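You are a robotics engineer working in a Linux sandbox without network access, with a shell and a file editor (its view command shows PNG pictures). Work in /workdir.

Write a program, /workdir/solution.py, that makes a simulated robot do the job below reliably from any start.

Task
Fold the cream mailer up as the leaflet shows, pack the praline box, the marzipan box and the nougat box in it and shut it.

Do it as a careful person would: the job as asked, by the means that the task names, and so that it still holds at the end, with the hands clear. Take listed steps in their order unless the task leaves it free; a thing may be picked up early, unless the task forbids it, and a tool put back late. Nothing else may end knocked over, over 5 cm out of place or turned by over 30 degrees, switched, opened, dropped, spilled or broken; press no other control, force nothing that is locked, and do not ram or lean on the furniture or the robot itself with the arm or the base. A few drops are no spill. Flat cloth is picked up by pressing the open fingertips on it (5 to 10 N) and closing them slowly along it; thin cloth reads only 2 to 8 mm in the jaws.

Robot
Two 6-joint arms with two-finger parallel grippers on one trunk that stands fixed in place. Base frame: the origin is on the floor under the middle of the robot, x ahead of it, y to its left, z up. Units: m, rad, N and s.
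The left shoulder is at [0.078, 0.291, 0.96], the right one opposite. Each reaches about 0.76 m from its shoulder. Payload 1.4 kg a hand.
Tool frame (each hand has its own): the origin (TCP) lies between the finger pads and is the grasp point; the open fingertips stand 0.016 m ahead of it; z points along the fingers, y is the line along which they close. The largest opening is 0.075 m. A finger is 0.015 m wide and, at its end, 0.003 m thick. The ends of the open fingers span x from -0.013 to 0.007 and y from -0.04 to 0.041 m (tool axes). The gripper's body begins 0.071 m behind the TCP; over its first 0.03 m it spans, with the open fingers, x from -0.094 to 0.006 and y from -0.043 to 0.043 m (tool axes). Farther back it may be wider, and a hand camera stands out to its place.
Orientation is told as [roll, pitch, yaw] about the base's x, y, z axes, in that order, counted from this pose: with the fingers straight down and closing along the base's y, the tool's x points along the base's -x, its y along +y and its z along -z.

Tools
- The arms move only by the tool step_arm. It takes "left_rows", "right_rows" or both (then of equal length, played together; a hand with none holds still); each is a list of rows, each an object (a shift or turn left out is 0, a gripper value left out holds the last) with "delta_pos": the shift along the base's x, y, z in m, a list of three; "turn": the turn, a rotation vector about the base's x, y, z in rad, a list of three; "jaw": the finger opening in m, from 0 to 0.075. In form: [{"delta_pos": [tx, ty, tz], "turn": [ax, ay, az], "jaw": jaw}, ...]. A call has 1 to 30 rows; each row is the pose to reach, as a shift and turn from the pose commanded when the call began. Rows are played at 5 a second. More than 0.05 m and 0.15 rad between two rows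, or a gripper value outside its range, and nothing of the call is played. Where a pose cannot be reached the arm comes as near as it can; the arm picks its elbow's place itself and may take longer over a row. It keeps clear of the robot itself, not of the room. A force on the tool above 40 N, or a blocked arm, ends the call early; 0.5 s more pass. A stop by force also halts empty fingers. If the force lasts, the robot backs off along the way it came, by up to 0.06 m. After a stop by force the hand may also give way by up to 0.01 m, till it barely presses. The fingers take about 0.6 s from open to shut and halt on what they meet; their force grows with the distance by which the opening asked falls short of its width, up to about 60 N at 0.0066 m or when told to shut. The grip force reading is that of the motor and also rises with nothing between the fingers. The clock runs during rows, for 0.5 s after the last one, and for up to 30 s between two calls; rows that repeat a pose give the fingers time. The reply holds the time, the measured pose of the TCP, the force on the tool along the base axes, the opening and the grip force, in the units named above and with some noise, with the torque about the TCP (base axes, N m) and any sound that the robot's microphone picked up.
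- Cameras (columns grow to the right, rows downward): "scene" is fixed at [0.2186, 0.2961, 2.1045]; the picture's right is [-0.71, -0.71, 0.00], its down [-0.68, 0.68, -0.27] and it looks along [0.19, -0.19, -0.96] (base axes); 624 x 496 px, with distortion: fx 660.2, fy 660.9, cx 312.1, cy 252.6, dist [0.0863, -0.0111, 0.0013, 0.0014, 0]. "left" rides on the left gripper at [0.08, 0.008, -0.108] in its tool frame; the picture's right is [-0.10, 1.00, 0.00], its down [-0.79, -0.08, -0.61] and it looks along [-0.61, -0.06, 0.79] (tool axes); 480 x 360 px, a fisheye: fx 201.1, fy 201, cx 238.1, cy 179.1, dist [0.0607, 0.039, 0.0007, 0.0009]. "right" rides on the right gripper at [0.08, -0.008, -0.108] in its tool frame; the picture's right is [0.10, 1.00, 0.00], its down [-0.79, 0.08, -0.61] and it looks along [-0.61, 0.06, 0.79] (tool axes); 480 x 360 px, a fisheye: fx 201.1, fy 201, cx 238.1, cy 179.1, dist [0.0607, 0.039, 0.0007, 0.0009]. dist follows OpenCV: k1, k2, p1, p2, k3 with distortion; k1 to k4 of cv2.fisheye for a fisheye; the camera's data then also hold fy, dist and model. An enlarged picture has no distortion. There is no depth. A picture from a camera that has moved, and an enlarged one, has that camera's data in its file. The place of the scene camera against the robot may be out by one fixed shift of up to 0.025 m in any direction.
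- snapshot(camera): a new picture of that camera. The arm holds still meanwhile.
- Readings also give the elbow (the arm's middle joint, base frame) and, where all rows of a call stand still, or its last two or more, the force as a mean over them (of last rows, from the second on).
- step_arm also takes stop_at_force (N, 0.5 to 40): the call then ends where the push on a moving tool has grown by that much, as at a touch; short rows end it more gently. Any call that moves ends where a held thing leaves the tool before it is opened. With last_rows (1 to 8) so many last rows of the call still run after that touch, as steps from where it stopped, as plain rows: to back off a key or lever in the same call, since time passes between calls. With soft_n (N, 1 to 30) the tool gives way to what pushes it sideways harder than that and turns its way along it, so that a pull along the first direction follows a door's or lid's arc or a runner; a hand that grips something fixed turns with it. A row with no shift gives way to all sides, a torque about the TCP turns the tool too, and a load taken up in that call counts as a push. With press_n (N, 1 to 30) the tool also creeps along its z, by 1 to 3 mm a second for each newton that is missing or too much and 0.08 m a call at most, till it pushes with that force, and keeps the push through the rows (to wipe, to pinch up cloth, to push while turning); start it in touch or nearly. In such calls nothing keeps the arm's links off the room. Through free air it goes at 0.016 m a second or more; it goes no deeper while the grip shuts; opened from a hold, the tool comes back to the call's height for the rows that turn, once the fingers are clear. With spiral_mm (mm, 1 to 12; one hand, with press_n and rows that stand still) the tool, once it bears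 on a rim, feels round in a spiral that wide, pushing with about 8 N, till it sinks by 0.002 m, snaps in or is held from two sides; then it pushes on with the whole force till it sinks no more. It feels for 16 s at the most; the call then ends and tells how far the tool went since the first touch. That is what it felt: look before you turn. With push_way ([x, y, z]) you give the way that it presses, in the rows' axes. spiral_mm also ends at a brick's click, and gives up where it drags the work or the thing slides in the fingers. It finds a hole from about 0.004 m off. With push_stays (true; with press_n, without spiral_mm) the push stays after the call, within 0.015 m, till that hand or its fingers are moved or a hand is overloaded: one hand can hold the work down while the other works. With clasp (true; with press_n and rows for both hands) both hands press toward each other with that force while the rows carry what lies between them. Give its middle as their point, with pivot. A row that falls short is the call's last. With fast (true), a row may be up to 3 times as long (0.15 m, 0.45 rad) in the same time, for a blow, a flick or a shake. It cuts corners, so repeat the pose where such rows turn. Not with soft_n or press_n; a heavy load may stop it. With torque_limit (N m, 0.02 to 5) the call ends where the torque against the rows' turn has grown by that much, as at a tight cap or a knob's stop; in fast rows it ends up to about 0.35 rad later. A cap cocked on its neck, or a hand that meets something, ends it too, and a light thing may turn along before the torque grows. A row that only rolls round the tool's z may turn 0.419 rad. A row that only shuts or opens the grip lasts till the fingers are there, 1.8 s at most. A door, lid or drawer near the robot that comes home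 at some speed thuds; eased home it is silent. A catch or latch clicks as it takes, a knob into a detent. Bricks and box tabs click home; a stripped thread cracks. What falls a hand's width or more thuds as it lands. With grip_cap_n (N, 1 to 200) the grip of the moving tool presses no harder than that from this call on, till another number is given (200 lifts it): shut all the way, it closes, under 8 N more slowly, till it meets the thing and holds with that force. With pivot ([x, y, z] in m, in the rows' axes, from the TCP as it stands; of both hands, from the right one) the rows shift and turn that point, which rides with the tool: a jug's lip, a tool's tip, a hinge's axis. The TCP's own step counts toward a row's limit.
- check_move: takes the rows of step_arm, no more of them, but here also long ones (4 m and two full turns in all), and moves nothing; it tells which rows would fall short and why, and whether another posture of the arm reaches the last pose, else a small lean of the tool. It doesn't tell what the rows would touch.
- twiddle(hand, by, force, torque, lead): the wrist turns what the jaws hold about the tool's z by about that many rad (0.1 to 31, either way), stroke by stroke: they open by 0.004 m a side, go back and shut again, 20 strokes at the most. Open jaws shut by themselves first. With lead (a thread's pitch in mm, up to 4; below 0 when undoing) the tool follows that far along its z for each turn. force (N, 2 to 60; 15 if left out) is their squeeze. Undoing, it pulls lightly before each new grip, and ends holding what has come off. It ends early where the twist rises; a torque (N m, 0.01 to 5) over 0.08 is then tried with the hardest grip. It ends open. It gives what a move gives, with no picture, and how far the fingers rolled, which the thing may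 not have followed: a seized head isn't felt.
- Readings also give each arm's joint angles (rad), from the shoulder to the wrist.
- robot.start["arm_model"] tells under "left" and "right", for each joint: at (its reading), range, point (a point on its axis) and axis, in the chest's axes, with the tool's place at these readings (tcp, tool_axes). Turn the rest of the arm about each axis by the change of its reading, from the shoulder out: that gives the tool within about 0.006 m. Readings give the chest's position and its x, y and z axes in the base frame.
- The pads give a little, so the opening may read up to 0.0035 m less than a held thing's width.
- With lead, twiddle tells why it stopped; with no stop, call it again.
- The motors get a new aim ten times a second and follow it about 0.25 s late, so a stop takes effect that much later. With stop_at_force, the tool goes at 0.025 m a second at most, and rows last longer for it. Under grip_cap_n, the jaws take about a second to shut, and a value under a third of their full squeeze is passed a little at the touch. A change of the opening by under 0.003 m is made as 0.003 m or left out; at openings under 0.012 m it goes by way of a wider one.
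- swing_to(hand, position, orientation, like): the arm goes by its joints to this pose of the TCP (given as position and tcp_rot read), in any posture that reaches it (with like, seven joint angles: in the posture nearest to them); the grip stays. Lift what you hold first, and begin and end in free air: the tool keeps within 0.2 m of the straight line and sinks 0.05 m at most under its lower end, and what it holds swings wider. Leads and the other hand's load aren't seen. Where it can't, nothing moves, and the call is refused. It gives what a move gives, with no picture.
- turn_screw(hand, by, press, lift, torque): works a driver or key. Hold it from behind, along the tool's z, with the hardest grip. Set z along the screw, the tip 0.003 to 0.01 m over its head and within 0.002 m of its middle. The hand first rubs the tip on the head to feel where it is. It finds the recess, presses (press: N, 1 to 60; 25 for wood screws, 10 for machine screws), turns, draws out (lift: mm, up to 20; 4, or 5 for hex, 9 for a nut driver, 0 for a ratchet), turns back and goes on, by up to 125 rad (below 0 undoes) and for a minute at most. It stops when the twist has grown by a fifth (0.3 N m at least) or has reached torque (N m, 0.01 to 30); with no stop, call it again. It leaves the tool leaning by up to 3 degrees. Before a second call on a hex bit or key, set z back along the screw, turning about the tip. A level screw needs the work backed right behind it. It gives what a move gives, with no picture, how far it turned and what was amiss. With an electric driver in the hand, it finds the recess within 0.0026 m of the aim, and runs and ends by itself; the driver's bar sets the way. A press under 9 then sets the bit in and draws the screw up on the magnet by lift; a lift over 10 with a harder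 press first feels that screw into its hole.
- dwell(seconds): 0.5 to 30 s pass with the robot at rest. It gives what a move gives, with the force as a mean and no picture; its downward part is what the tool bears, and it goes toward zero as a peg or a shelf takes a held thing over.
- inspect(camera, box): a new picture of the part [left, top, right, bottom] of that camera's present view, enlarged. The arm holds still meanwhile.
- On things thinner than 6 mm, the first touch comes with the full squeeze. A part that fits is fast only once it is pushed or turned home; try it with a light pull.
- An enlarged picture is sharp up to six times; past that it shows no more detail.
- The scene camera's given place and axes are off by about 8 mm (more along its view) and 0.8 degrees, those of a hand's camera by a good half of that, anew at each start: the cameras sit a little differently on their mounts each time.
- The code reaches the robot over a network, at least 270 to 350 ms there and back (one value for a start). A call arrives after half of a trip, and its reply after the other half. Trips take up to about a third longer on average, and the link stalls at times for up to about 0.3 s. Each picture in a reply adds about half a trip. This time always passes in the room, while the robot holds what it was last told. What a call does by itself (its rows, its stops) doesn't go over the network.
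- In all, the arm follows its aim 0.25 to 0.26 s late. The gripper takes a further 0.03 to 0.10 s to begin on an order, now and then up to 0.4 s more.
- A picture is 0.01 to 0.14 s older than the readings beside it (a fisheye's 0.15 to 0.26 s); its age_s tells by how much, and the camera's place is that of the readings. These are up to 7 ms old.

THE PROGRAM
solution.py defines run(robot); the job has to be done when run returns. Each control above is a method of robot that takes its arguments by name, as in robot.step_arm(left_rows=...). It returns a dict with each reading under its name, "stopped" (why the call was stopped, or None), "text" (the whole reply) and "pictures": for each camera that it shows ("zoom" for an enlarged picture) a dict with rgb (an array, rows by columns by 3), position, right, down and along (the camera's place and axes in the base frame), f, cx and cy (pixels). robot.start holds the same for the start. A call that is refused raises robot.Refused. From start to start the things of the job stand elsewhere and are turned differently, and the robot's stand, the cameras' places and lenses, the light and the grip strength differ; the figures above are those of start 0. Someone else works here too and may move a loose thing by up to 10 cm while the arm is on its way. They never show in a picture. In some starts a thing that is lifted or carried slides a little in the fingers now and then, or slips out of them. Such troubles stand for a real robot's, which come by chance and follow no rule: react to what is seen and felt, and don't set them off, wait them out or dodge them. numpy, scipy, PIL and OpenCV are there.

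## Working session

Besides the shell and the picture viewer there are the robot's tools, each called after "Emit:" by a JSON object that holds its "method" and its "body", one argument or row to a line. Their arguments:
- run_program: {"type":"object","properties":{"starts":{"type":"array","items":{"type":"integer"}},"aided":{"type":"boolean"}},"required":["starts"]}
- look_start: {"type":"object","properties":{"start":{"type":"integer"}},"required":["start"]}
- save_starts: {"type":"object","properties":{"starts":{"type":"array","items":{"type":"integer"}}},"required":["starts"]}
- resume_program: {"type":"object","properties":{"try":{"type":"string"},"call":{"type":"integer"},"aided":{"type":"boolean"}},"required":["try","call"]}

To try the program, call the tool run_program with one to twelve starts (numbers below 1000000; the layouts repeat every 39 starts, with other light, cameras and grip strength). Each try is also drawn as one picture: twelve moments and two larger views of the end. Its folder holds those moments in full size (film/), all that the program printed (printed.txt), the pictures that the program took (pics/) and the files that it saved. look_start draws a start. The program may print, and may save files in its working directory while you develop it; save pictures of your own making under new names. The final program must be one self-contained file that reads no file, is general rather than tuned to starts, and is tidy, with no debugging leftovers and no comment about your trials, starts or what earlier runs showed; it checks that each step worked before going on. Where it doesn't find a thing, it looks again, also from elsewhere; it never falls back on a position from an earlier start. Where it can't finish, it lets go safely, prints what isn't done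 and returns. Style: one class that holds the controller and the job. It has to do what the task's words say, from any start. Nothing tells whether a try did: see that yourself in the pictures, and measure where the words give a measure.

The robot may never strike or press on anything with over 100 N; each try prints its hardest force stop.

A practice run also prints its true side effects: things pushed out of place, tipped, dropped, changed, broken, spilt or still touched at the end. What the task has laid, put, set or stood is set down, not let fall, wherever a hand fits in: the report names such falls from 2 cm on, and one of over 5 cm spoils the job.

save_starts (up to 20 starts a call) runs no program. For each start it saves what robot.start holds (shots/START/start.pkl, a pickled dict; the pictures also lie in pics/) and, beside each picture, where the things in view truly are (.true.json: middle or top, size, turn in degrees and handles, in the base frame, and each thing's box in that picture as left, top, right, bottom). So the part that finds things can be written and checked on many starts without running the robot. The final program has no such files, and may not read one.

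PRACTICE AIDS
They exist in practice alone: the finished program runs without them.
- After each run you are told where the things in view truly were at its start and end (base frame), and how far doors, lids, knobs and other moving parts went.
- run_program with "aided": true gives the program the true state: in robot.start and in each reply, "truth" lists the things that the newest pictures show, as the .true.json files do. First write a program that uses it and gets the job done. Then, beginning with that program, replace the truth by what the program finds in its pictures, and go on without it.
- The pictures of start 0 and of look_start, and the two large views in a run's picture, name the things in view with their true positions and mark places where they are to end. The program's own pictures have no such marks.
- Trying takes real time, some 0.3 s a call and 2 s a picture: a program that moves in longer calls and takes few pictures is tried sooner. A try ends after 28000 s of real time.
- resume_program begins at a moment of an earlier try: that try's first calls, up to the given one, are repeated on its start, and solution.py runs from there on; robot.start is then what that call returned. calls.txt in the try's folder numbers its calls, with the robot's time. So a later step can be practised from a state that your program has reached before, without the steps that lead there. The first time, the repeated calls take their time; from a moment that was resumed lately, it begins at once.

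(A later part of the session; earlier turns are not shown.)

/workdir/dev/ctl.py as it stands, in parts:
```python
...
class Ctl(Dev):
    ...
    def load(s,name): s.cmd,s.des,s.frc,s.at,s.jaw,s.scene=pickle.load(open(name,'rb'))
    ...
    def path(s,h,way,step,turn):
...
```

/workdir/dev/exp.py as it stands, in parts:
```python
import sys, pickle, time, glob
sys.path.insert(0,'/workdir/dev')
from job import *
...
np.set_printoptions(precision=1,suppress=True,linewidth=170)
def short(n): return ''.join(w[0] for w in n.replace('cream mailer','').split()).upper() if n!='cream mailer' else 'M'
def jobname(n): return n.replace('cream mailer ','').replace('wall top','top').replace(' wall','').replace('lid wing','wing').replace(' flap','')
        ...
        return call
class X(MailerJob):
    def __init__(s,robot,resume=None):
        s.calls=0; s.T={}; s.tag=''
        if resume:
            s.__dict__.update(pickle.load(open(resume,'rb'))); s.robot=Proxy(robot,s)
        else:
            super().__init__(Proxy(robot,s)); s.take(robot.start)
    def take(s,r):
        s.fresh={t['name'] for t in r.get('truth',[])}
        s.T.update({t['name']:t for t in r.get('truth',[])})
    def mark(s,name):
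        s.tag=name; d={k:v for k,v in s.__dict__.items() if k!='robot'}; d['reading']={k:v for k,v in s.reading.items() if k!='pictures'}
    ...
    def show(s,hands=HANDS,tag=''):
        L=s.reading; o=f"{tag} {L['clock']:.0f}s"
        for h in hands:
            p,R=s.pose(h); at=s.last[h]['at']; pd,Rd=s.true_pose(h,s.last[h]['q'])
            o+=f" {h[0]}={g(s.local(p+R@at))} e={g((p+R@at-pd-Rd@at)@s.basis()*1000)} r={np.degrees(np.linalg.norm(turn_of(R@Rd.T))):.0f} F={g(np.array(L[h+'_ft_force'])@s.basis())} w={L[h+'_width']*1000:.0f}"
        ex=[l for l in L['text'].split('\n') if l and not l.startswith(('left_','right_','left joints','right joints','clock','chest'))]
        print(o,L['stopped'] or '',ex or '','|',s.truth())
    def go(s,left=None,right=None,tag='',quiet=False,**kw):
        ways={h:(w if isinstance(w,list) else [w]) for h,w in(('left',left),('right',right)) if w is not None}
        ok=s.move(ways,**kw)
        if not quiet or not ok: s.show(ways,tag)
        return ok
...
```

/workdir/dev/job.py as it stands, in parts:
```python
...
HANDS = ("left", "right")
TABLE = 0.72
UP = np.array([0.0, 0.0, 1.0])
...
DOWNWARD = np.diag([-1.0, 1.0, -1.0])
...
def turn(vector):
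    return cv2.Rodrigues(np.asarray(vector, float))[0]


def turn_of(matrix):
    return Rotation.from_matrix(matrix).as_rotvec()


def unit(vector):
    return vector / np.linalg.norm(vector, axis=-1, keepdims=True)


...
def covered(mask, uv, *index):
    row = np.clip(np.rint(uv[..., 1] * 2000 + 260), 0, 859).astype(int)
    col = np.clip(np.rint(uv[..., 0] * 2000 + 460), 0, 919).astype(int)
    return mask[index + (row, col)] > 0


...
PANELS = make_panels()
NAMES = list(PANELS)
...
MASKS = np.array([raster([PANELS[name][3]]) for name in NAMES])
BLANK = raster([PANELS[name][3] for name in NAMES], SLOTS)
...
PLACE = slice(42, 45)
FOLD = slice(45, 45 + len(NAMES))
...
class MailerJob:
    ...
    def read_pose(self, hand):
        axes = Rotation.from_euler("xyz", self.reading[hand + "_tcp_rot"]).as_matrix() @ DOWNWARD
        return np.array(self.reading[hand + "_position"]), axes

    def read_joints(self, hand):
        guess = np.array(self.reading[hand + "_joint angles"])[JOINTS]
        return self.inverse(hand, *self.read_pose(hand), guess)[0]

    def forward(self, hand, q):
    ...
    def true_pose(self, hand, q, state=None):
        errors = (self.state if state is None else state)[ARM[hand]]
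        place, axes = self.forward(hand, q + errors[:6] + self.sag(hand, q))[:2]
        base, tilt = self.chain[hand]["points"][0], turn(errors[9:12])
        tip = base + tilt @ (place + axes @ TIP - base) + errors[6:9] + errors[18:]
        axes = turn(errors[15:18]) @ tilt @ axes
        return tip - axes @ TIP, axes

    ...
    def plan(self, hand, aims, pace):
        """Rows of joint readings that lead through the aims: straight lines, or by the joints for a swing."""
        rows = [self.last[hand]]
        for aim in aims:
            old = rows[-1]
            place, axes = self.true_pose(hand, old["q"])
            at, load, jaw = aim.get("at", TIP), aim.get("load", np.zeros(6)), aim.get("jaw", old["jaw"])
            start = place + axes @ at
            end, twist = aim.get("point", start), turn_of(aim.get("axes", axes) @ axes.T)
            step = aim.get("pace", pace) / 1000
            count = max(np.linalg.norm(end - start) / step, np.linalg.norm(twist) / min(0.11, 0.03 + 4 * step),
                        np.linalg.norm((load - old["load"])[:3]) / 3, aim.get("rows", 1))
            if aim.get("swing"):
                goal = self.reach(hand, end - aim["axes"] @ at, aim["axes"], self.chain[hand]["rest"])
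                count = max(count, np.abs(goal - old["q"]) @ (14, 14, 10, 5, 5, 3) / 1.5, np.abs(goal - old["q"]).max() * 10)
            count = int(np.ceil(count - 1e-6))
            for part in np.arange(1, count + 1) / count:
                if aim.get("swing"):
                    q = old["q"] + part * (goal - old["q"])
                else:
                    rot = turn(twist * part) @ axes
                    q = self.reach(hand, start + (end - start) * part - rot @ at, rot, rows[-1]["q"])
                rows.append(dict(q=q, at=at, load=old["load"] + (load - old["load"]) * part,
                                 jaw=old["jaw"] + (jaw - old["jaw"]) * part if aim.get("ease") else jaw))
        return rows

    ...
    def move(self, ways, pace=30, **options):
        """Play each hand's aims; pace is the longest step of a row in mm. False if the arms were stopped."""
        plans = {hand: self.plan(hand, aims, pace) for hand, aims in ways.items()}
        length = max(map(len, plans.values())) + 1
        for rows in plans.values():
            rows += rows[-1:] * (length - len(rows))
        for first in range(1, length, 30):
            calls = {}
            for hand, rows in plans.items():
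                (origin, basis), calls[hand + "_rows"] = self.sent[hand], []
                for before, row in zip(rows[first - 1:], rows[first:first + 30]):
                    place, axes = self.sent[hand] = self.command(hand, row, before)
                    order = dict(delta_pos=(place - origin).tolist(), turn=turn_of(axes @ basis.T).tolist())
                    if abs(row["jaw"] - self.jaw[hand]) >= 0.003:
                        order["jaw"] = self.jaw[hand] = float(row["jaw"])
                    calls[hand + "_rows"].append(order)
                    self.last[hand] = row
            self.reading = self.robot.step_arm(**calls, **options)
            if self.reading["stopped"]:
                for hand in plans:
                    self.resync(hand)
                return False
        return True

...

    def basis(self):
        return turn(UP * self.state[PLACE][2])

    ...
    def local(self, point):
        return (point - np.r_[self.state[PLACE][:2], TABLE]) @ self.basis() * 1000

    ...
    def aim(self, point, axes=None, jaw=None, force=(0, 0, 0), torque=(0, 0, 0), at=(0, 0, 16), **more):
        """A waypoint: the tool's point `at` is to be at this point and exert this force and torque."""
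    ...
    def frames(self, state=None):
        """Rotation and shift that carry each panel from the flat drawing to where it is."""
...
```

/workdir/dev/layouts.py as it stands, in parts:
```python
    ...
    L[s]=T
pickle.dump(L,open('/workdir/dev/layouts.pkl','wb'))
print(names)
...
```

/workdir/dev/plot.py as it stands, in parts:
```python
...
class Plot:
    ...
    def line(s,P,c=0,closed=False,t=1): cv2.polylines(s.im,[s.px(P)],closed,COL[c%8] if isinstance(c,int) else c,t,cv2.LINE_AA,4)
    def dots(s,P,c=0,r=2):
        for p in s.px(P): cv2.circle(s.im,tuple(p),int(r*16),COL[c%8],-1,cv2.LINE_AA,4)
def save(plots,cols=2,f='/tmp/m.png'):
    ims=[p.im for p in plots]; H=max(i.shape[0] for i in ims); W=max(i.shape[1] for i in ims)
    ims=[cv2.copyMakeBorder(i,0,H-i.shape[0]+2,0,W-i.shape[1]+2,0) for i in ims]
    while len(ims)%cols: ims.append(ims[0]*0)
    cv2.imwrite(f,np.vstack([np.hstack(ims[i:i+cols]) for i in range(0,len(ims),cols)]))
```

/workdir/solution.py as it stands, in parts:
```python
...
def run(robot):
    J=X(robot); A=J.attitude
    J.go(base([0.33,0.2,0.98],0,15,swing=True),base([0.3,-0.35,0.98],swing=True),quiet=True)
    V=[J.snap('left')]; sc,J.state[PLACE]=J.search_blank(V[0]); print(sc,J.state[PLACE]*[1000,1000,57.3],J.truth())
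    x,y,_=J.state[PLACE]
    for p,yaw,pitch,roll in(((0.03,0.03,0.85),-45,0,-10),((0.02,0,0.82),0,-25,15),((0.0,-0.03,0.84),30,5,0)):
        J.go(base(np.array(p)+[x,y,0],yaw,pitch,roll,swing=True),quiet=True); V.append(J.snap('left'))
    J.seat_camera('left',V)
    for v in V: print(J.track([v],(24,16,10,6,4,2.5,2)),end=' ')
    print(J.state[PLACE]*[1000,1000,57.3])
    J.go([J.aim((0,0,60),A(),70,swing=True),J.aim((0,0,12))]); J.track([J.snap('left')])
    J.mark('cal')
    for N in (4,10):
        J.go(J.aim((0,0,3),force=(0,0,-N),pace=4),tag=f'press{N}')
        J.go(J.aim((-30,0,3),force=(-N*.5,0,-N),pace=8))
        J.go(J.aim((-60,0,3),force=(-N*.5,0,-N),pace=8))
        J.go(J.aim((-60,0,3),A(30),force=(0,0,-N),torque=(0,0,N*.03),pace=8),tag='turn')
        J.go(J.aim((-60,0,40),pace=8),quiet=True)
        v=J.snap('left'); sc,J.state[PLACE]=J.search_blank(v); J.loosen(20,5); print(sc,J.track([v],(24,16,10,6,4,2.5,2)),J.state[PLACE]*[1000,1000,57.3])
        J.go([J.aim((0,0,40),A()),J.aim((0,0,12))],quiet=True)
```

```bash
cd /workdir
cat > dev/dry.py <<'E'
import sys, os, pickle, types, runpy
sys.path.insert(0,'/workdir/dev')
import exp, job
from exp import *
from scipy.spatial import cKDTree
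from plot import Plot, save
def cloud(w):
    F=[]
    for z in np.r_[16:-30:-3,-30:-65:-6]:
        xs=np.interp(z,[-54,-49,-40,-21,16],[-96,-75,-57,-39,-7]); t=np.interp(z,[-64,-50,-40,-11,16],[24,22,18.6,6.6,2])
        for x in np.linspace(xs,6.5,max(3,int((6.5-xs)/5))):
            for s in(1,-1): F+=[(x,s*w/2,z),(x,s*(w/2+t),z)]
    B=[(x,y,z) for x in np.linspace(-96,6,14) for y in np.linspace(-43,43,12) for z in(-58,-72,-85) if z!=-72 or abs(y)>42 or x in(-96,6)]
    B+=[(-44+29*np.cos(a),29*np.sin(a),z) for a in np.arange(0,6.28,.3) for z in np.arange(-85,-200,-8)]
    B+=[(x,y,-125) for x in np.arange(-15,75,6) for y in(-7,7)]+[(85+x,y,-115+z) for x in(-16,0,16) for y in(-22,0,22) for z in(-16,0,16)]
    return np.array(F+B)/1000
def panel_cloud(k):
    uv=np.stack(np.meshgrid(np.arange(-230,230,3.),np.arange(-130,290,3.)),-1).reshape(-1,2)/1000; uv=uv[covered(MASKS[k],uv)]; return np.c_[uv,0*uv[:,0]]
PC=[panel_cloud(k) for k in range(len(NAMES))]
def body(J,h,row):
    p,R=J.true_pose(h,row['q']); C=cloud(row['jaw']*1000); pts=J.forward(h,row['q'])[2]
    arm=np.concatenate([np.linspace(pts[i],pts[i+1],8) for i in(1,2,3,4)]); return p+C@R.T,C,arm
SHOTS=[]
def draw(J,title=''):
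    rots,shifts=J.frames(); P=[Plot(-260,260,-10,300,400,gx=50,title=title+' u-z'),Plot(-220,300,-10,300,400,gx=50,title='v-z'),Plot(-260,260,-150,160,400,gx=50,title='u-v')]; ax=[[0,2],[1,2],[0,1]]
    for p,a in zip(P,ax):
        for k,n in enumerate(NAMES): p.line(J.local(np.c_[np.array(PANELS[n][3])/1000,np.zeros(len(PANELS[n][3]))]@rots[k].T+shifts[k])[:,a],6,True)
        for i,h in enumerate(HANDS):
            W,_,arm=body(J,h,J.last[h]); p.dots(J.local(W)[:,a],i,.6); p.line(J.local(arm)[:,a],i,t=2)
    SHOTS.extend(P); save(SHOTS[-15:],3)
class Fake:
    class Refused(Exception): pass
    def __init__(s,start): s.start=start; s.clock=0
    def reply(s):
        J=s.J; r=dict(clock=s.clock,stopped=None,text='')
        for h in HANDS:
            q=J.last[h]['q']; p,R=J.forward(h,q)[:2]
            r.update({h+'_position':p,h+'_tcp_rot':Rotation.from_matrix(R@DOWNWARD).as_euler('xyz'),h+'_joint angles':np.insert(q,2,0),h+'_width':max(J.jaw[h],0.002),h+'_ft_force':np.zeros(3),h+'_wrist_torque':np.zeros(3),h+'_grip_force':0})
        return r
    def step_arm(s,**kw):
        for h in HANDS:
            rows=kw.get(h+'_rows')
            if rows:
                P=np.array([[0,0,0]]+[r['delta_pos'] for r in rows]); Q=Rotation.from_rotvec([[0,0,0]]+[r['turn'] for r in rows])
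                a=np.linalg.norm(np.diff(P,axis=0),axis=1).max(); b=(Q[1:]*Q[:-1].inv()).magnitude().max(); n=len(rows)
                if a>0.048 or b>0.145: print('   !! ROW TOO LONG',h,round(a,3),round(b,3))
        s.clock+=n*.2+.85; return s.reply()
    def dwell(s,seconds): s.clock+=seconds; return s.reply()
def install(start):
    L=pickle.load(open('/workdir/dev/layouts.pkl','rb'))[start%39]; m=L['cream mailer']; st=pickle.load(open(f'/workdir/shots/{start%39}/start.pkl','rb')); F=Fake(st)
    init=X.__init__
    def new(s,robot,resume=None):
        init(s,robot,resume); s.robot=F; F.J=s; s.dry=True
        if not resume: s.state[PLACE]=*m['centre'][:2],np.radians(m['yaw']); s.T=dict(L)
    X.__init__=new
    def snap(s,c): F.clock+=.6; return dict(hand=c)
    X.snap=snap; X.track=lambda s,*a,**k:1.0; X.seat_camera=X.zoom=X.use_truth=lambda s,*a,**k:None; X.search_blank=lambda s,v:(1.0,s.state[PLACE].copy())
    X.mark=lambda s,n:print(f'[{n}] {F.clock:.0f}s'); X.draw=draw; X.show=lambda s,*a:None
    move=X.move
    def checked(s,ways,pace=30,**kw):
        plans={h:s.plan(h,a,pace) for h,a in ways.items()}; n=max(map(len,plans.values())); worst={}; state=s.state.copy()
        def note(k,d,i):
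            if d<worst.get(k,(1e9,))[0]: worst[k]=(d,i)
        for i in range(1,n):
            rows={h:plans[h][min(i,len(plans[h])-1)] if h in plans else s.last[h] for h in HANDS}
            for h in plans:
                for name,a in rows[h].get('folds',{}).items(): state[FOLD.start+NAMES.index(name)]=np.radians(a)
            rots,shifts=s.frames(state); B={h:body(s,h,rows[h]) for h in HANDS}
            note('hands',cKDTree(B['left'][0]).query(B['right'][0])[0].min()*1000-20,i)
            note('arms',min(cKDTree(B['left'][2]).query(B['right'][2])[0].min()-0.08,cKDTree(B['left'][2]).query(B['right'][0])[0].min()-.04,cKDTree(B['right'][2]).query(B['left'][0])[0].min()-.04)*1000-20,i)
            for h in HANDS:
                W,C,arm=B[h]; far=C[:,2]<-0.006; T=cKDTree(W[far])
                if h in plans:
                    note(h+' table',(W[far,2].min()-TABLE)*1000-8,i); lim=s.chain[h]['limits']; d=np.minimum(rows[h]['q']-lim[:,0],lim[:,1]-rows[h]['q']); d[2]-=.15; note(f'{h} joint{d.argmin()}',d.min()*100-15,i)
                    low=W[W[:,2]<0.93]
                    if len(low): note(h+' platform',(low[:,0].min()-0.14)*1000,i)
                for k,name in enumerate(NAMES): note(f'{h}~{name}',T.query(PC[k]@rots[k].T+shifts[k],distance_upper_bound=.02)[0].min()*1000-5,i)
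        bad={k:v for k,v in worst.items() if v[0]<0}
        if bad:
            fr=[f for f in __import__('traceback').extract_stack() if f.name not in('go','checked','<module>','_run_code','run_path','_run_module_code')][-2:]
            print('  ',' '.join(f'{f.name}:{f.lineno}' for f in fr),f'({n-1} rows)',', '.join(f'{k} {d:.0f}@{i}' for k,(d,i) in bad.items()))
        return move(s,ways,pace,**kw)
    X.move=checked
    return F
if __name__=='__main__':
    F=install(int(sys.argv[1]) if len(sys.argv)>1 else 4); os.makedirs('/tmp/dry',exist_ok=True); os.chdir('/tmp/dry')
    runpy.run_path('/workdir/solution.py')['run'](F); print('dry time',round(F.clock))
E
python3 - <<'E'
s=open('/workdir/dev/job.py').read()
s=s.replace('''                rows.append(dict(q=q, at=at, load=old["load"] + (load - old["load"]) * part,
''','''                rows.append(dict(q=q, at=at, load=old["load"] + (load - old["load"]) * part, folds=aim.get("folds", {}),
''')
s=s.replace('''                    self.last[hand] = row
''','''                    self.last[hand] = dict(row, folds={})
                    self.set_folds(row.get("folds", {}))
''')
s=s.replace('''    def basis(self):''','''    def fold(self, name):
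        return np.degrees(self.state[FOLD][NAMES.index(name)])

    def set_folds(self, folds):
        for name, angle in folds.items():
            self.state[FOLD][NAMES.index(name)] = np.radians(angle)

    def basis(self):''')
open('/workdir/dev/job.py','w').write(s)
s=open('/workdir/dev/exp.py').read()
s=s.replace("class X(MailerJob):\n","class X(MailerJob):\n    dry=False\n    def draw(s,*a): pass\n")
open('/workdir/dev/exp.py','w').write(s)
E
sed -i 's/base(\[0.33,0.2,0.98\],0,15,swing=True)/base([0.35,0.2,0.96],0,0,swing=True)/' solution.py; python3 dev/dry.py 4; python3 dev/dry.py 23
```

```text
1.0 [373.  62. -87.] 373,62,-87 
1.0 1.0 1.0 1.0 [373.  62. -87.]
[cal] 17s
1.0 1.0 [373.  62. -87.]
1.0 1.0 [373.  62. -87.]
dry time 43
1.0 [426. 114. -80.] 426,114,-80 
1.0 1.0 1.0 1.0 [426. 114. -80.]
[cal] 18s
1.0 1.0 [426. 114. -80.]
1.0 1.0 [426. 114. -80.]
dry time 45
```

Emit:
{"method": "run_program", "body": {
  "starts": [4],
  "aided": true
}}

```text
start 4: the program ran to its end; ended at 45 s after 24 calls; force stops 0; side effects: none; picture: runs/016_start4/film.png
truly, at the start (base frame, m): cream mailer middle [0.373, 0.062, 0.721], turned -87.0 degrees; praline box middle [0.372, -0.365, 0.739], turned 49.0 degrees; cream mailer inside top [0.377, 0.062, 0.723], turned -87.0 degrees; marzipan box middle [0.424, -0.307, 0.738], turned 49.0 degrees; nougat box middle [0.475, -0.248, 0.738], turned 49.0 degrees; cream mailer front wall middle [0.288, 0.057, 0.721], turned to 0.0 degrees (shut 90.0, open 0.0); cream mailer right front ear middle [0.295, -0.052, 0.721], turned to -0.0 degrees (shut 90.0, open 0.0); treats board middle [0.424, -0.307, 0.725], turned 49.0 degrees; cream mailer right outer wall middle [0.38, -0.058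, 0.721], turned to -0.0 degrees (shut 90.0, open 0.0); cream mailer left front ear middle [0.283, 0.166, 0.721], turned to -0.0 degrees (shut 90.0, open 0.0); cream mailer right inner wall middle [0.384, -0.127, 0.721], turned to 0.0 degrees (shut 90.0, open 0.0); cream mailer right wall top middle [0.382, -0.093, 0.721], turned to 0.0 degrees (shut 90.0, open 0.0); cream mailer left outer wall middle [0.366, 0.182, 0.721], turned to -0.0 degrees (shut 90.0, open 0.0); cream mailer back wall middle [0.459, 0.067, 0.721], turned to -0.0 degrees (shut 90.0, open 0.0); cream mailer right back ear middle [0.463, -0.042, 0.721], turned to 0.0 degrees (shut 90.0, open 0.0); cream mailer left wall top middle [0.364, 0.216, 0.721], turned to 0.0 degrees (shut 90.0, open 0.0)
truly, at the end (base frame, m): cream mailer middle [0.366, 0.14, 0.721], turned -91.0 degrees; praline box middle [0.372, -0.365, 0.739], turned 49.0 degrees; cream mailer inside top [0.37, 0.14, 0.723], turned -91.0 degrees; marzipan box middle [0.424, -0.307, 0.738], turned 49.0 degrees; nougat box middle [0.475, -0.248, 0.738], turned 49.0 degrees; cream mailer back wall middle [0.452, 0.139, 0.721], turned to -0.0 degrees (shut 90.0, open 0.0); cream mailer front wall middle [0.281, 0.142, 0.722], turned to 0.0 degrees (shut 90.0, open 0.0); cream mailer left outer wall middle [0.368, 0.26, 0.722], turned to 0.0 degrees (shut 90.0, open 0.0); cream mailer right outer wall middle [0.364, 0.02, 0.722], turned to 0.0 degrees (shut 90.0, open 0.0); cream mailer left back ear middle [0.452, 0.248, 0.722], turned to 0.0 degrees (shut 90.0, open 0.0); cream mailer left front ear middle [0.284, 0.25, 0.722], turned to 0.0 degrees (shut 90.0, open 0.0); cream mailer right back ear middle [0.449, 0.03, 0.722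], turned to 0.0 degrees (shut 90.0, open 0.0); cream mailer right front ear middle [0.28, 0.033, 0.722], turned to 0.0 degrees (shut 90.0, open 0.0); cream mailer left wall top middle [0.369, 0.295, 0.722], turned to 0.0 degrees (shut 90.0, open 0.0); cream mailer right wall top middle [0.364, -0.015, 0.722], turned to 0.0 degrees (shut 90.0, open 0.0); cream mailer lid middle [0.536, 0.138, 0.722], turned to 0.0 degrees (shut 90.0, open 0.0)
truly, parts that move: cream mailer front wall turns from 90 (shut) to 0 (open) degrees: 0 at the start, 0 to 0 on the way, 0 at the end; cream mailer right front ear turns from 90 (shut) to 0 (open) degrees: -0 at the start, -0 to -0 on the way, 0 at the end; cream mailer right outer wall turns from 90 (shut) to 0 (open) degrees: -0 at the start, -0 to -0 on the way, 0 at the end; cream mailer left front ear turns from 90 (shut) to 0 (open) degrees: -0 at the start, -0 to -0 on the way, 0 at the end; cream mailer right inner wall turns from 90 (shut) to 0 (open) degrees: 0 at the start, 0 to 0 on the way, 0 at the end; cream mailer right wall top turns from 90 (shut) to 0 (open) degrees: 0 at the start, 0 to 0 on the way, 0 at the end; cream mailer left outer wall turns from 90 (shut) to 0 (open) degrees: -0 at the start, -0 to -0 on the way, 0 at the end; cream mailer back wall turns from 90 (shut) to 0 (open) degrees: -0 at the start, -0 to -0 on the way, -0 at the end
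0.4421616792678833 [375.  55. -88.] 373,62,-87 
0.9109792284866469 0.8679927667269439 0.9109311740890689 0.7571644042232277 [369.2  59.  -87.6]
 17s l=2,2,16 e=2,2,4 r=0 F=-2,-1,0 w=70   | 373,62,-87 
[cal call 10]
press4 19s l=0,-1,5 e=0,-1,2 r=0 F=1,2,4 w=70   | 373,62,-87 
 21s l=-29,0,5 e=1,0,2 r=0 F=2,-0,4 w=70   | 371,81,-88 
 23s l=-58,1,4 e=2,1,1 r=1 F=3,1,7 w=70   | 368,101,-89 
turn 26s l=-65,12,5 e=-5,12,2 r=3 F=-0,4,5 w=70   | 368,102,-89 
0.2434462457895279 0.7966728280961183 [362.5 100.2 -90. ]
press10 33s l=-2,-1,4 e=-2,-1,1 r=0 F=-2,-3,9 w=70   | 368,102,-89 
 35s l=-31,-0,4 e=-1,-0,1 r=1 F=5,0,9 w=70   | 368,121,-90 
 37s l=-61,-0,4 e=-1,-0,0 r=1 F=4,-1,11 w=70   | 366,139,-91 
turn 40s l=-58,-11,4 e=2,-10,1 r=2 F=-1,-1,11 w=70   | 366,140,-91 
0.27842217683792114 0.7694915254237288 [362.3 141.1 -91.3]
```

```bash
cd /workdir
cat > solution.py <<'E'
import sys; sys.path.insert(0,'/workdir/dev')
from exp import *
def run(robot):
    J=X(robot,'/workdir/runs/016_start4/cal.pkl'); A=J.attitude
    def relook():
        m=J.T['cream mailer']; J.state[PLACE]=m['centre'][0]-.004,m['centre'][1]-.002,np.radians(m['yaw'])
    def drag(p,d,jaw,N,pace,tag,lean=(0,0)):
        p=np.array(p+(3,),float); d=np.array(d+(0,),float)
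        J.go([J.aim(p+[0,0,30],A(0,*lean),jaw),J.aim(p+[0,0,9]),J.aim(p,force=(0,0,-N),pace=4)],quiet=True)
        J.go(J.aim(p+d,force=unit(d)*N*.45+[0,0,-N],pace=pace),tag=tag)
        J.go(J.aim(p+d+[0,0,30],pace=10),quiet=True); relook()
    drag((0,0),(-80,0),70,6,3,'slow')
    drag((0,0),(80,0),70,6,20,'fast')
    drag((0,0),(-80,0),0,6,8,'closed')
    drag((0,0),(80,0),0,6,8,'trail',(20,0))
    drag((0,0),(-80,0),70,6,8,'trail open',(-15,0))
    drag((-190,0),(-15,80),0,4,8,'off')
    # two hands
    def both(a,b,deg,N=6):
        a=np.array(a+(3,),float); b=np.array(b+(3,),float)
        J.go([J.aim(a+[0,0,40],A(),0),J.aim(a+[0,0,9])],[J.aim(b+[0,0,60],A(0,15,-10),0,swing=True),J.aim(b+[0,0,9])],quiet=True)
        J.go(J.aim(a,force=(0,0,-N),pace=4),J.aim(b,force=(0,0,-N),pace=4))
        way=lambda p:[J.aim(turn(UP*np.radians(t))@p,force=np.sign(deg)*.45*N*unit(np.cross(UP,turn(UP*np.radians(t))@p))+[0,0,-N],pace=8) for t in np.linspace(0,deg,5)[1:]]
        J.go(way(a),way(b),tag='both')
        R=turn(UP*np.radians(deg)); J.go(J.aim(R@a+[0,0,30]),J.aim(R@b+[0,0,30]),quiet=True); relook()
    both((-110,-70),(110,70),-30)
    both((-120,30),(120,-30),30,3)
E
python3 dev/dry.py 4
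```

```text
Traceback (most recent call last):
  File "/workdir/dev/dry.py", line 87, in <module>
    runpy.run_path('/workdir/solution.py')['run'](F); print('dry time',round(F.clock))
    ~~~~~~~~~~~~~~~~~~~~~~~~~~~~~~~~~~~~~~~~~~~~~^^^
  File "/workdir/solution.py", line 15, in run
    drag((0,0),(80,0),0,6,8,'trail',(20,0))
    ~~~~^^^^^^^^^^^^^^^^^^^^^^^^^^^^^^^^^^^
  File "/workdir/solution.py", line 10, in drag
    J.go(J.aim(p+d,force=unit(d)*N*.45+[0,0,-N],pace=pace),tag=tag)
    ~~~~^^^^^^^^^^^^^^^^^^^^^^^^^^^^^^^^^^^^^^^^^^^^^^^^^^^^^^^^^^^
  File "/workdir/dev/exp.py", line 44, in go
    ok=s.move(ways,**kw)
  File "/workdir/dev/dry.py", line 61, in checked
    plans={h:s.plan(h,a,pace) for h,a in ways.items()}; n=max(map(len,plans.values())); worst={}; state=s.state.copy()
             ~~~~~~^^^^^^^^^^
  File "/workdir/dev/job.py", line 255, in plan
    q = self.reach(hand, start + (end - start) * part - rot @ at, rot, rows[-1]["q"])
  File "/workdir/dev/job.py", line 263, in reach
    raise GiveUp(f"the {hand} hand cannot reach {np.round(place, 3)} {np.round(q, 2)}")
job.GiveUp: the left hand cannot reach [ 0.4 -0.   0.7] [0.8 1.6 0.2 1.6 1.8 0.9]
```

Emit:
{"method": "resume_program", "body": {
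  "try": "016_start4",
  "call": 10,
  "aided": true
}}

```text
start 4: the program ran to its end; ended at 86 s after 26 calls; force stops 0; side effects: none; picture: runs/017_start4/film.png
truly, at the start (base frame, m): cream mailer middle [0.373, 0.062, 0.721], turned -87.0 degrees; praline box middle [0.372, -0.365, 0.739], turned 49.0 degrees; cream mailer inside top [0.377, 0.062, 0.723], turned -87.0 degrees; marzipan box middle [0.424, -0.307, 0.738], turned 49.0 degrees; nougat box middle [0.475, -0.248, 0.738], turned 49.0 degrees; cream mailer front wall middle [0.288, 0.057, 0.721], turned to 0.0 degrees (shut 90.0, open 0.0); cream mailer right front ear middle [0.295, -0.052, 0.721], turned to -0.0 degrees (shut 90.0, open 0.0); treats board middle [0.424, -0.307, 0.725], turned 49.0 degrees; cream mailer right outer wall middle [0.38, -0.058, 0.721], turned to -0.0 degrees (shut 90.0, open 0.0); cream mailer left front ear middle [0.283, 0.166, 0.721], turned to -0.0 degrees (shut 90.0, open 0.0); cream mailer right inner wall middle [0.384, -0.127, 0.721], turned to 0.0 degrees (shut 90.0, open 0.0); cream mailer right wall top middle [0.382, -0.093, 0.721], turned to 0.0 degrees (shut 90.0, open 0.0); cream mailer left outer wall middle [0.366, 0.182, 0.721], turned to -0.0 degrees (shut 90.0, open 0.0); cream mailer back wall middle [0.459, 0.067, 0.721], turned to -0.0 degrees (shut 90.0, open 0.0); cream mailer right back ear middle [0.463, -0.042, 0.721], turned to 0.0 degrees (shut 90.0, open 0.0); cream mailer left wall top middle [0.364, 0.216, 0.721], turned to 0.0 degrees (shut 90.0, open 0.0)
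truly, at the end (base frame, m): cream mailer middle [0.354, 0.155, 0.722], turned -119.0 degrees; praline box middle [0.372, -0.365, 0.739], turned 49.0 degrees; cream mailer inside top [0.357, 0.153, 0.723], turned -119.0 degrees; marzipan box middle [0.424, -0.307, 0.738], turned 49.0 degrees; nougat box middle [0.475, -0.248, 0.738], turned 49.0 degrees; cream mailer left outer wall middle [0.412, 0.26, 0.722], turned to 0.0 degrees (shut 90.0, open 0.0); cream mailer left wall top middle [0.429, 0.291, 0.722], turned to 0.1 degrees (shut 90.0, open 0.0); cream mailer left inner wall middle [0.445, 0.321, 0.722], turned to 0.1 degrees (shut 90.0, open 0.0); cream mailer left front ear middle [0.333, 0.291, 0.722], turned to 0.0 degrees (shut 90.0, open 0.0); cream mailer left back ear middle [0.48, 0.21, 0.722], turned to 0.1 degrees (shut 90.0, open 0.0); cream mailer right outer wall middle [0.296, 0.05, 0.722], turned to -0.0 degrees (shut 90.0, open 0.0); cream mailer right back ear middle [0.375, 0.019, 0.722], turned to 0.0 degrees (shut 90.0, open 0.0); cream mailer right wall top middle [0.279, 0.02, 0.722], turned to 0.1 degrees (shut 90.0, open 0.0); cream mailer right inner wall middle [0.263, -0.01, 0.722], turned to 0.0 degrees (shut 90.0, open 0.0); cream mailer front wall middle [0.279, 0.196, 0.722], turned to 0.0 degrees (shut 90.0, open 0.0); cream mailer back wall middle [0.429, 0.114, 0.722], turned to -0.0 degrees (shut 90.0, open 0.0)
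truly, parts that move: cream mailer front wall turns from 90 (shut) to 0 (open) degrees: 0 at the start, 0 to 0 on the way, 0 at the end; cream mailer right front ear turns from 90 (shut) to 0 (open) degrees: -0 at the start, -0 to 0.1 on the way, 0.1 at the end; cream mailer right outer wall turns from 90 (shut) to 0 (open) degrees: -0 at the start, -0 to 0.1 on the way, -0 at the end; cream mailer left front ear turns from 90 (shut) to 0 (open) degrees: -0 at the start, -0 to 0.1 on the way, 0 at the end; cream mailer right inner wall turns from 90 (shut) to 0 (open) degrees: 0 at the start, 0 to 0 on the way, 0 at the end; cream mailer right wall top turns from 90 (shut) to 0 (open) degrees: 0 at the start, 0 to 0.1 on the way, 0.1 at the end; cream mailer left outer wall turns from 90 (shut) to 0 (open) degrees: -0 at the start, -0 to -0 on the way, 0 at the end; cream mailer back wall turns from 90 (shut) to 0 (open) degrees: -0 at the start, -0 to -0 on the way, -0 at the end
slow 26s l=-81,2,4 e=-1,2,1 r=1 F=3,0,8 w=70   | 367,128,-89 
fast 32s l=79,1,5 e=-1,1,2 r=0 F=-3,2,5 w=70   | 367,63,-86 
closed 39s l=-76,1,4 e=4,1,1 r=1 F=2,-1,8 w=0   | 365,121,-89 
trail 47s l=75,-5,5 e=-5,-5,2 r=1 F=-3,-2,7 w=0   | 361,64,-87 
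trail open 55s l=-64,8,15 e=16,8,12 r=4 F=4,-1,12 w=70   | 363,113,-89 
off 63s l=-204,69,6 e=1,-11,3 r=2 F=-0,-0,5 w=0   | 374,137,-101 
 72s l=-111,-71,5 e=-1,-1,2 r=0 F=-0,-2,5 w=0 r=114,70,4 e=4,-0,1 r=1 F=3,-1,7 w=0   | 374,137,-101 
both 75s l=-131,-7,5 e=-1,-1,2 r=0 F=1,-4,4 w=0 r=138,11,2 e=8,6,-1 r=2 F=3,1,8 w=0   | 379,143,-122 
 80s l=-120,30,9 e=0,0,6 r=1 F=-0,-0,2 w=0 r=118,-30,49 e=-2,-0,46 r=1 F=0,0,2 w=0  ["right hand out of reach, approached as far as the arm can: row 1 (row 1: the arm would meet the robot's body; short by 0.012 m and 0.017 rad)"] | 374,145,-124 
both 84s l=-117,-35,5 e=2,-1,2 r=0 F=-1,4,4 w=0 r=122,40,45 e=3,6,42 r=2 F=2,0,1 w=0   | 354,155,-119
```

```bash
cd /workdir
cat > /tmp/f.py <<'E'
import sys; sys.path.insert(0,'/workdir/dev')
from job import *
import pickle
L=pickle.load(open('/workdir/dev/layouts.pkl','rb'))
out=[]
uv=np.stack(np.meshgrid(np.arange(-230,230,4.),np.arange(-130,290,4.)),-1).reshape(-1,2)/1000; uv=uv[covered(BLANK,uv)]
for s,T in L.items():
    m=T['cream mailer']; b=T['marzipan box']; c=np.mean([T[n+' box']['centre'][:2] for n in('praline','marzipan','nougat')],0); R=turn(UP*np.radians(b['yaw']))[:2,:2]
    def gap(x,y,yaw):
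        P=(uv@turn(UP*np.radians(yaw))[:2,:2].T+[x,y]-c)@R; return np.linalg.norm(np.maximum(np.abs(P)-[.12,.07],0),axis=1).min()
    ys=[next(y for y in np.arange(0,.4,.01) if gap(x,y,-90)>0.035) for x in(0.36,0.42)]
    corners=c+np.array([[.12,.07],[.12,-.07],[-.12,.07],[-.12,-.07]])@R.T
    print(s,'M',[int(1000*v) for v in m['centre'][:2]],int(m['yaw']),'gap',int(1000*gap(*m['centre'][:2],m['yaw'])),'board',np.int32(c*1000),int(b['yaw']),'ymax',int(1000*corners[:,1].max()),'cy',np.int32(np.array(ys)*1000))
E
python3 /tmp/f.py
cat > solution.py <<'E'
import sys, re; sys.path.insert(0,'/workdir/dev')
from exp import *
def run(robot):
    J=X(robot,'/workdir/runs/016_start4/cal.pkl'); A=J.attitude
    p0,R0=J.sent['left']
    for yaw in (0,-90):
      for z in (0.74,0.8,0.86):
        o=''
        for y in (0.0,0.15,0.3,0.45):
            R=turn(UP*np.radians(yaw if y>0.1 else yaw*.8))@DOWNWARD; xs=np.arange(0.36,0.09,-0.01)
            rows=[dict(delta_pos=(np.array([x,y,z])-p0).tolist(),turn=turn_of(R@R0.T).tolist()) for x in xs]
            t=robot.check_move(left_rows=rows)['text']; m=re.search(r'row (\d+)',t)
            o+=f' {xs[int(m.group(1))-1]:.2f}{"b" if "body" in t else ""}' if m else ' -'
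        print(yaw,z,o)
    print(t)
E
```

```text
0 M [488, 235] -97 gap 117 board [ 532 -196] 34 ymax -71 cy [ 80 110]
1 M [374, 106] -78 gap 54 board [ 396 -261] 157 ymax -150 cy [110  90]
2 M [453, 248] -25 gap 105 board [422 -94] -41 ymax 36 cy [290 290]
3 M [276, 195] -80 gap 19 board [ 312 -180] 131 ymax -44 cy [200 130]
4 M [373, 62] -87 gap 25 board [ 423 -306] 49 ymax -170 cy [60 90]
5 M [335, 194] 140 gap 69 board [ 329 -240] 115 ymax -101 cy [160 140]
6 M [441, 96] -92 gap 59 board [ 618 -248] 122 ymax -109 cy [30 60]
7 M [475, 51] 22 gap 65 board [ 469 -250] -146 ymax -124 cy [ 60 100]
8 M [441, 87] -48 gap 22 board [ 505 -228] -156 ymax -115 cy [70 90]
9 M [355, 99] -40 gap 102 board [ 357 -289] 133 ymax -153 cy [100  70]
10 M [426, 111] -84 gap 16 board [ 470 -255] -39 ymax -125 cy [130 130]
11 M [437, 210] -94 gap 93 board [ 477 -198] -16 ymax -98 cy [160 160]
12 M [421, 167] -84 gap 68 board [ 606 -161] -102 ymax -29 cy [140 140]
13 M [336, 145] -99 gap 62 board [ 399 -248] 59 ymax -110 cy [150 150]
14 M [388, 213] -70 gap 40 board [ 409 -149] -150 ymax -28 cy [190 230]
15 M [381, 242] -18 gap 85 board [ 476 -100] -138 ymax 32 cy [200 260]
16 M [434, 56] -74 gap 8 board [ 588 -275] -43 ymax -142 cy [30 40]
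17 M [322, 81] -73 gap 14 board [ 472 -257] 91 ymax -135 cy [120 120]
18 M [487, 182] -52 gap 139 board [ 442 -256] 59 ymax -117 cy [110 140]
19 M [438, 0] -62 gap 3 board [ 527 -334] 108 ymax -198 cy [10 30]
20 M [410, 233] -14 gap 132 board [ 447 -173] 113 ymax -35 cy [200 220]
21 M [377, 48] -16 gap 41 board [ 517 -247] 121 ymax -108 cy [ 90 130]
22 M [361, 277] -42 gap 83 board [ 430 -107] -90 ymax 12 cy [270 270]
23 M [426, 114] -80 gap 34 board [ 447 -231] -20 ymax -124 cy [130 130]
24 M [495, 314] 42 gap 209 board [ 492 -173] -143 ymax -45 cy [120 160]
25 M [428, 168] -36 gap 117 board [ 463 -248] -62 ymax -109 cy [120 150]
26 M [320, 248] -82 gap 223 board [ 408 -258] -169 ymax -166 cy [70 80]
27 M [398, 166] -59 gap 54 board [ 468 -169] -6 ymax -87 cy [170 170]
28 M [397, 241] -155 gap 27 board [ 372 -138] -177 ymax -61 cy [190 200]
29 M [382, 129] -100 gap 14 board [ 564 -128] 164 ymax -28 cy [140 230]
30 M [438, 148] -67 gap 36 board [ 500 -181] -9 ymax -93 cy [160 160]
31 M [488, 106] -31 gap 33 board [ 483 -190] 130 ymax -54 cy [170 200]
32 M [403, 35] 24 gap 110 board [ 551 -301] -39 ymax -171 cy [ 0 60]
33 M [393, 125] 39 gap 172 board [ 498 -302] -61 ymax -163 cy [50 80]
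34 M [485, 151] -119 gap 67 board [ 482 -249] 90 ymax -129 cy [130 130]
35 M [361, 108] -117 gap 43 board [ 483 -278] -63 ymax -139 cy [ 80 110]
36 M [385, 82] -69 gap 5 board [ 521 -207] 4 ymax -128 cy [110 120]
37 M [431, 91] -72 gap 65 board [ 417 -260] -21 ymax -152 cy [110  90]
38 M [401, 219] -77 gap 20 board [ 475 -146] -122 ymax -7 cy [160 250]
```

Emit:
{"method": "resume_program", "body": {
  "try": "016_start4",
  "call": 10
}}

```text
start 4: the program ran to its end; ended at 26 s after 24 calls; force stops 0; side effects: none; picture: runs/018_start4/film.png
truly, at the start (base frame, m): cream mailer middle [0.373, 0.062, 0.721], turned -87.0 degrees; praline box middle [0.372, -0.365, 0.739], turned 49.0 degrees; cream mailer inside top [0.377, 0.062, 0.723], turned -87.0 degrees; marzipan box middle [0.424, -0.307, 0.738], turned 49.0 degrees; nougat box middle [0.475, -0.248, 0.738], turned 49.0 degrees; cream mailer front wall middle [0.288, 0.057, 0.721], turned to 0.0 degrees (shut 90.0, open 0.0); cream mailer right front ear middle [0.295, -0.052, 0.721], turned to -0.0 degrees (shut 90.0, open 0.0); treats board middle [0.424, -0.307, 0.725], turned 49.0 degrees; cream mailer right outer wall middle [0.38, -0.058, 0.721], turned to -0.0 degrees (shut 90.0, open 0.0); cream mailer left front ear middle [0.283, 0.166, 0.721], turned to -0.0 degrees (shut 90.0, open 0.0); cream mailer right inner wall middle [0.384, -0.127, 0.721], turned to 0.0 degrees (shut 90.0, open 0.0); cream mailer right wall top middle [0.382, -0.093, 0.721], turned to 0.0 degrees (shut 90.0, open 0.0); cream mailer left outer wall middle [0.366, 0.182, 0.721], turned to -0.0 degrees (shut 90.0, open 0.0); cream mailer back wall middle [0.459, 0.067, 0.721], turned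 to -0.0 degrees (shut 90.0, open 0.0); cream mailer right back ear middle [0.463, -0.042, 0.721], turned to 0.0 degrees (shut 90.0, open 0.0); cream mailer left wall top middle [0.364, 0.216, 0.721], turned to 0.0 degrees (shut 90.0, open 0.0)
truly, at the end (base frame, m): cream mailer middle [0.373, 0.062, 0.721], turned -87.0 degrees; praline box middle [0.372, -0.365, 0.739], turned 49.0 degrees; cream mailer inside top [0.377, 0.062, 0.723], turned -87.0 degrees; marzipan box middle [0.424, -0.307, 0.738], turned 49.0 degrees; nougat box middle [0.475, -0.248, 0.738], turned 49.0 degrees; cream mailer back wall middle [0.459, 0.067, 0.721], turned to -0.0 degrees (shut 90.0, open 0.0); cream mailer front wall middle [0.288, 0.057, 0.721], turned to 0.0 degrees (shut 90.0, open 0.0); cream mailer right outer wall middle [0.38, -0.058, 0.721], turned to -0.0 degrees (shut 90.0, open 0.0); cream mailer left outer wall middle [0.366, 0.182, 0.721], turned to -0.0 degrees (shut 90.0, open 0.0); cream mailer right back ear middle [0.463, -0.042, 0.721], turned to 0.0 degrees (shut 90.0, open 0.0); cream mailer left back ear middle [0.451, 0.175, 0.721], turned to 0.0 degrees (shut 90.0, open 0.0); cream mailer right front ear middle [0.295, -0.052, 0.721], turned to -0.0 degrees (shut 90.0, open 0.0); cream mailer left front ear middle [0.283, 0.166, 0.721], turned to -0.0 degrees (shut 90.0, open 0.0); cream mailer right wall top middle [0.382, -0.093, 0.721], turned to 0.0 degrees (shut 90.0, open 0.0); cream mailer left wall top middle [0.364, 0.216, 0.721], turned to 0.0 degrees (shut 90.0, open 0.0); cream mailer lid middle [0.542, 0.071, 0.721], turned to -0.0 degrees (shut 90.0, open 0.0)
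truly, parts that move: cream mailer front wall turns from 90 (shut) to 0 (open) degrees: 0 at the start, 0 to 0 on the way, 0 at the end; cream mailer right front ear turns from 90 (shut) to 0 (open) degrees: -0 at the start, -0 to -0 on the way, -0 at the end; cream mailer right outer wall turns from 90 (shut) to 0 (open) degrees: -0 at the start, -0 to -0 on the way, -0 at the end; cream mailer left front ear turns from 90 (shut) to 0 (open) degrees: -0 at the start, -0 to -0 on the way, -0 at the end; cream mailer right inner wall turns from 90 (shut) to 0 (open) degrees: 0 at the start, 0 to 0 on the way, 0 at the end; cream mailer right wall top turns from 90 (shut) to 0 (open) degrees: 0 at the start, 0 to 0 on the way, 0 at the end; cream mailer left outer wall turns from 90 (shut) to 0 (open) degrees: -0 at the start, -0 to -0 on the way, -0 at the end; cream mailer back wall turns from 90 (shut) to 0 (open) degrees: -0 at the start, -0 to -0 on the way, -0 at the end
0 0.74  0.25b 0.25b 0.25b 0.16b
0 0.8  0.16b 0.16b 0.21b 0.16b
0 0.86  0.16b 0.16b 0.22b 0.16b
-90 0.74  0.22b 0.22b 0.22b 0.25
-90 0.8  0.22b 0.22b 0.22b 0.25
-90 0.86  0.20b 0.20b 0.20b 0.25
left hand would fall short: row 12, 13, 14, 15, 16, 17, 18, 19, 20, 21, 22, 23, 24, 25, 26, 27 (row 12: joint 6 at its end (1 is at the shoulder); short by 0.008 m and 0.0 rad; no clear posture reaches the last pose from here)
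```

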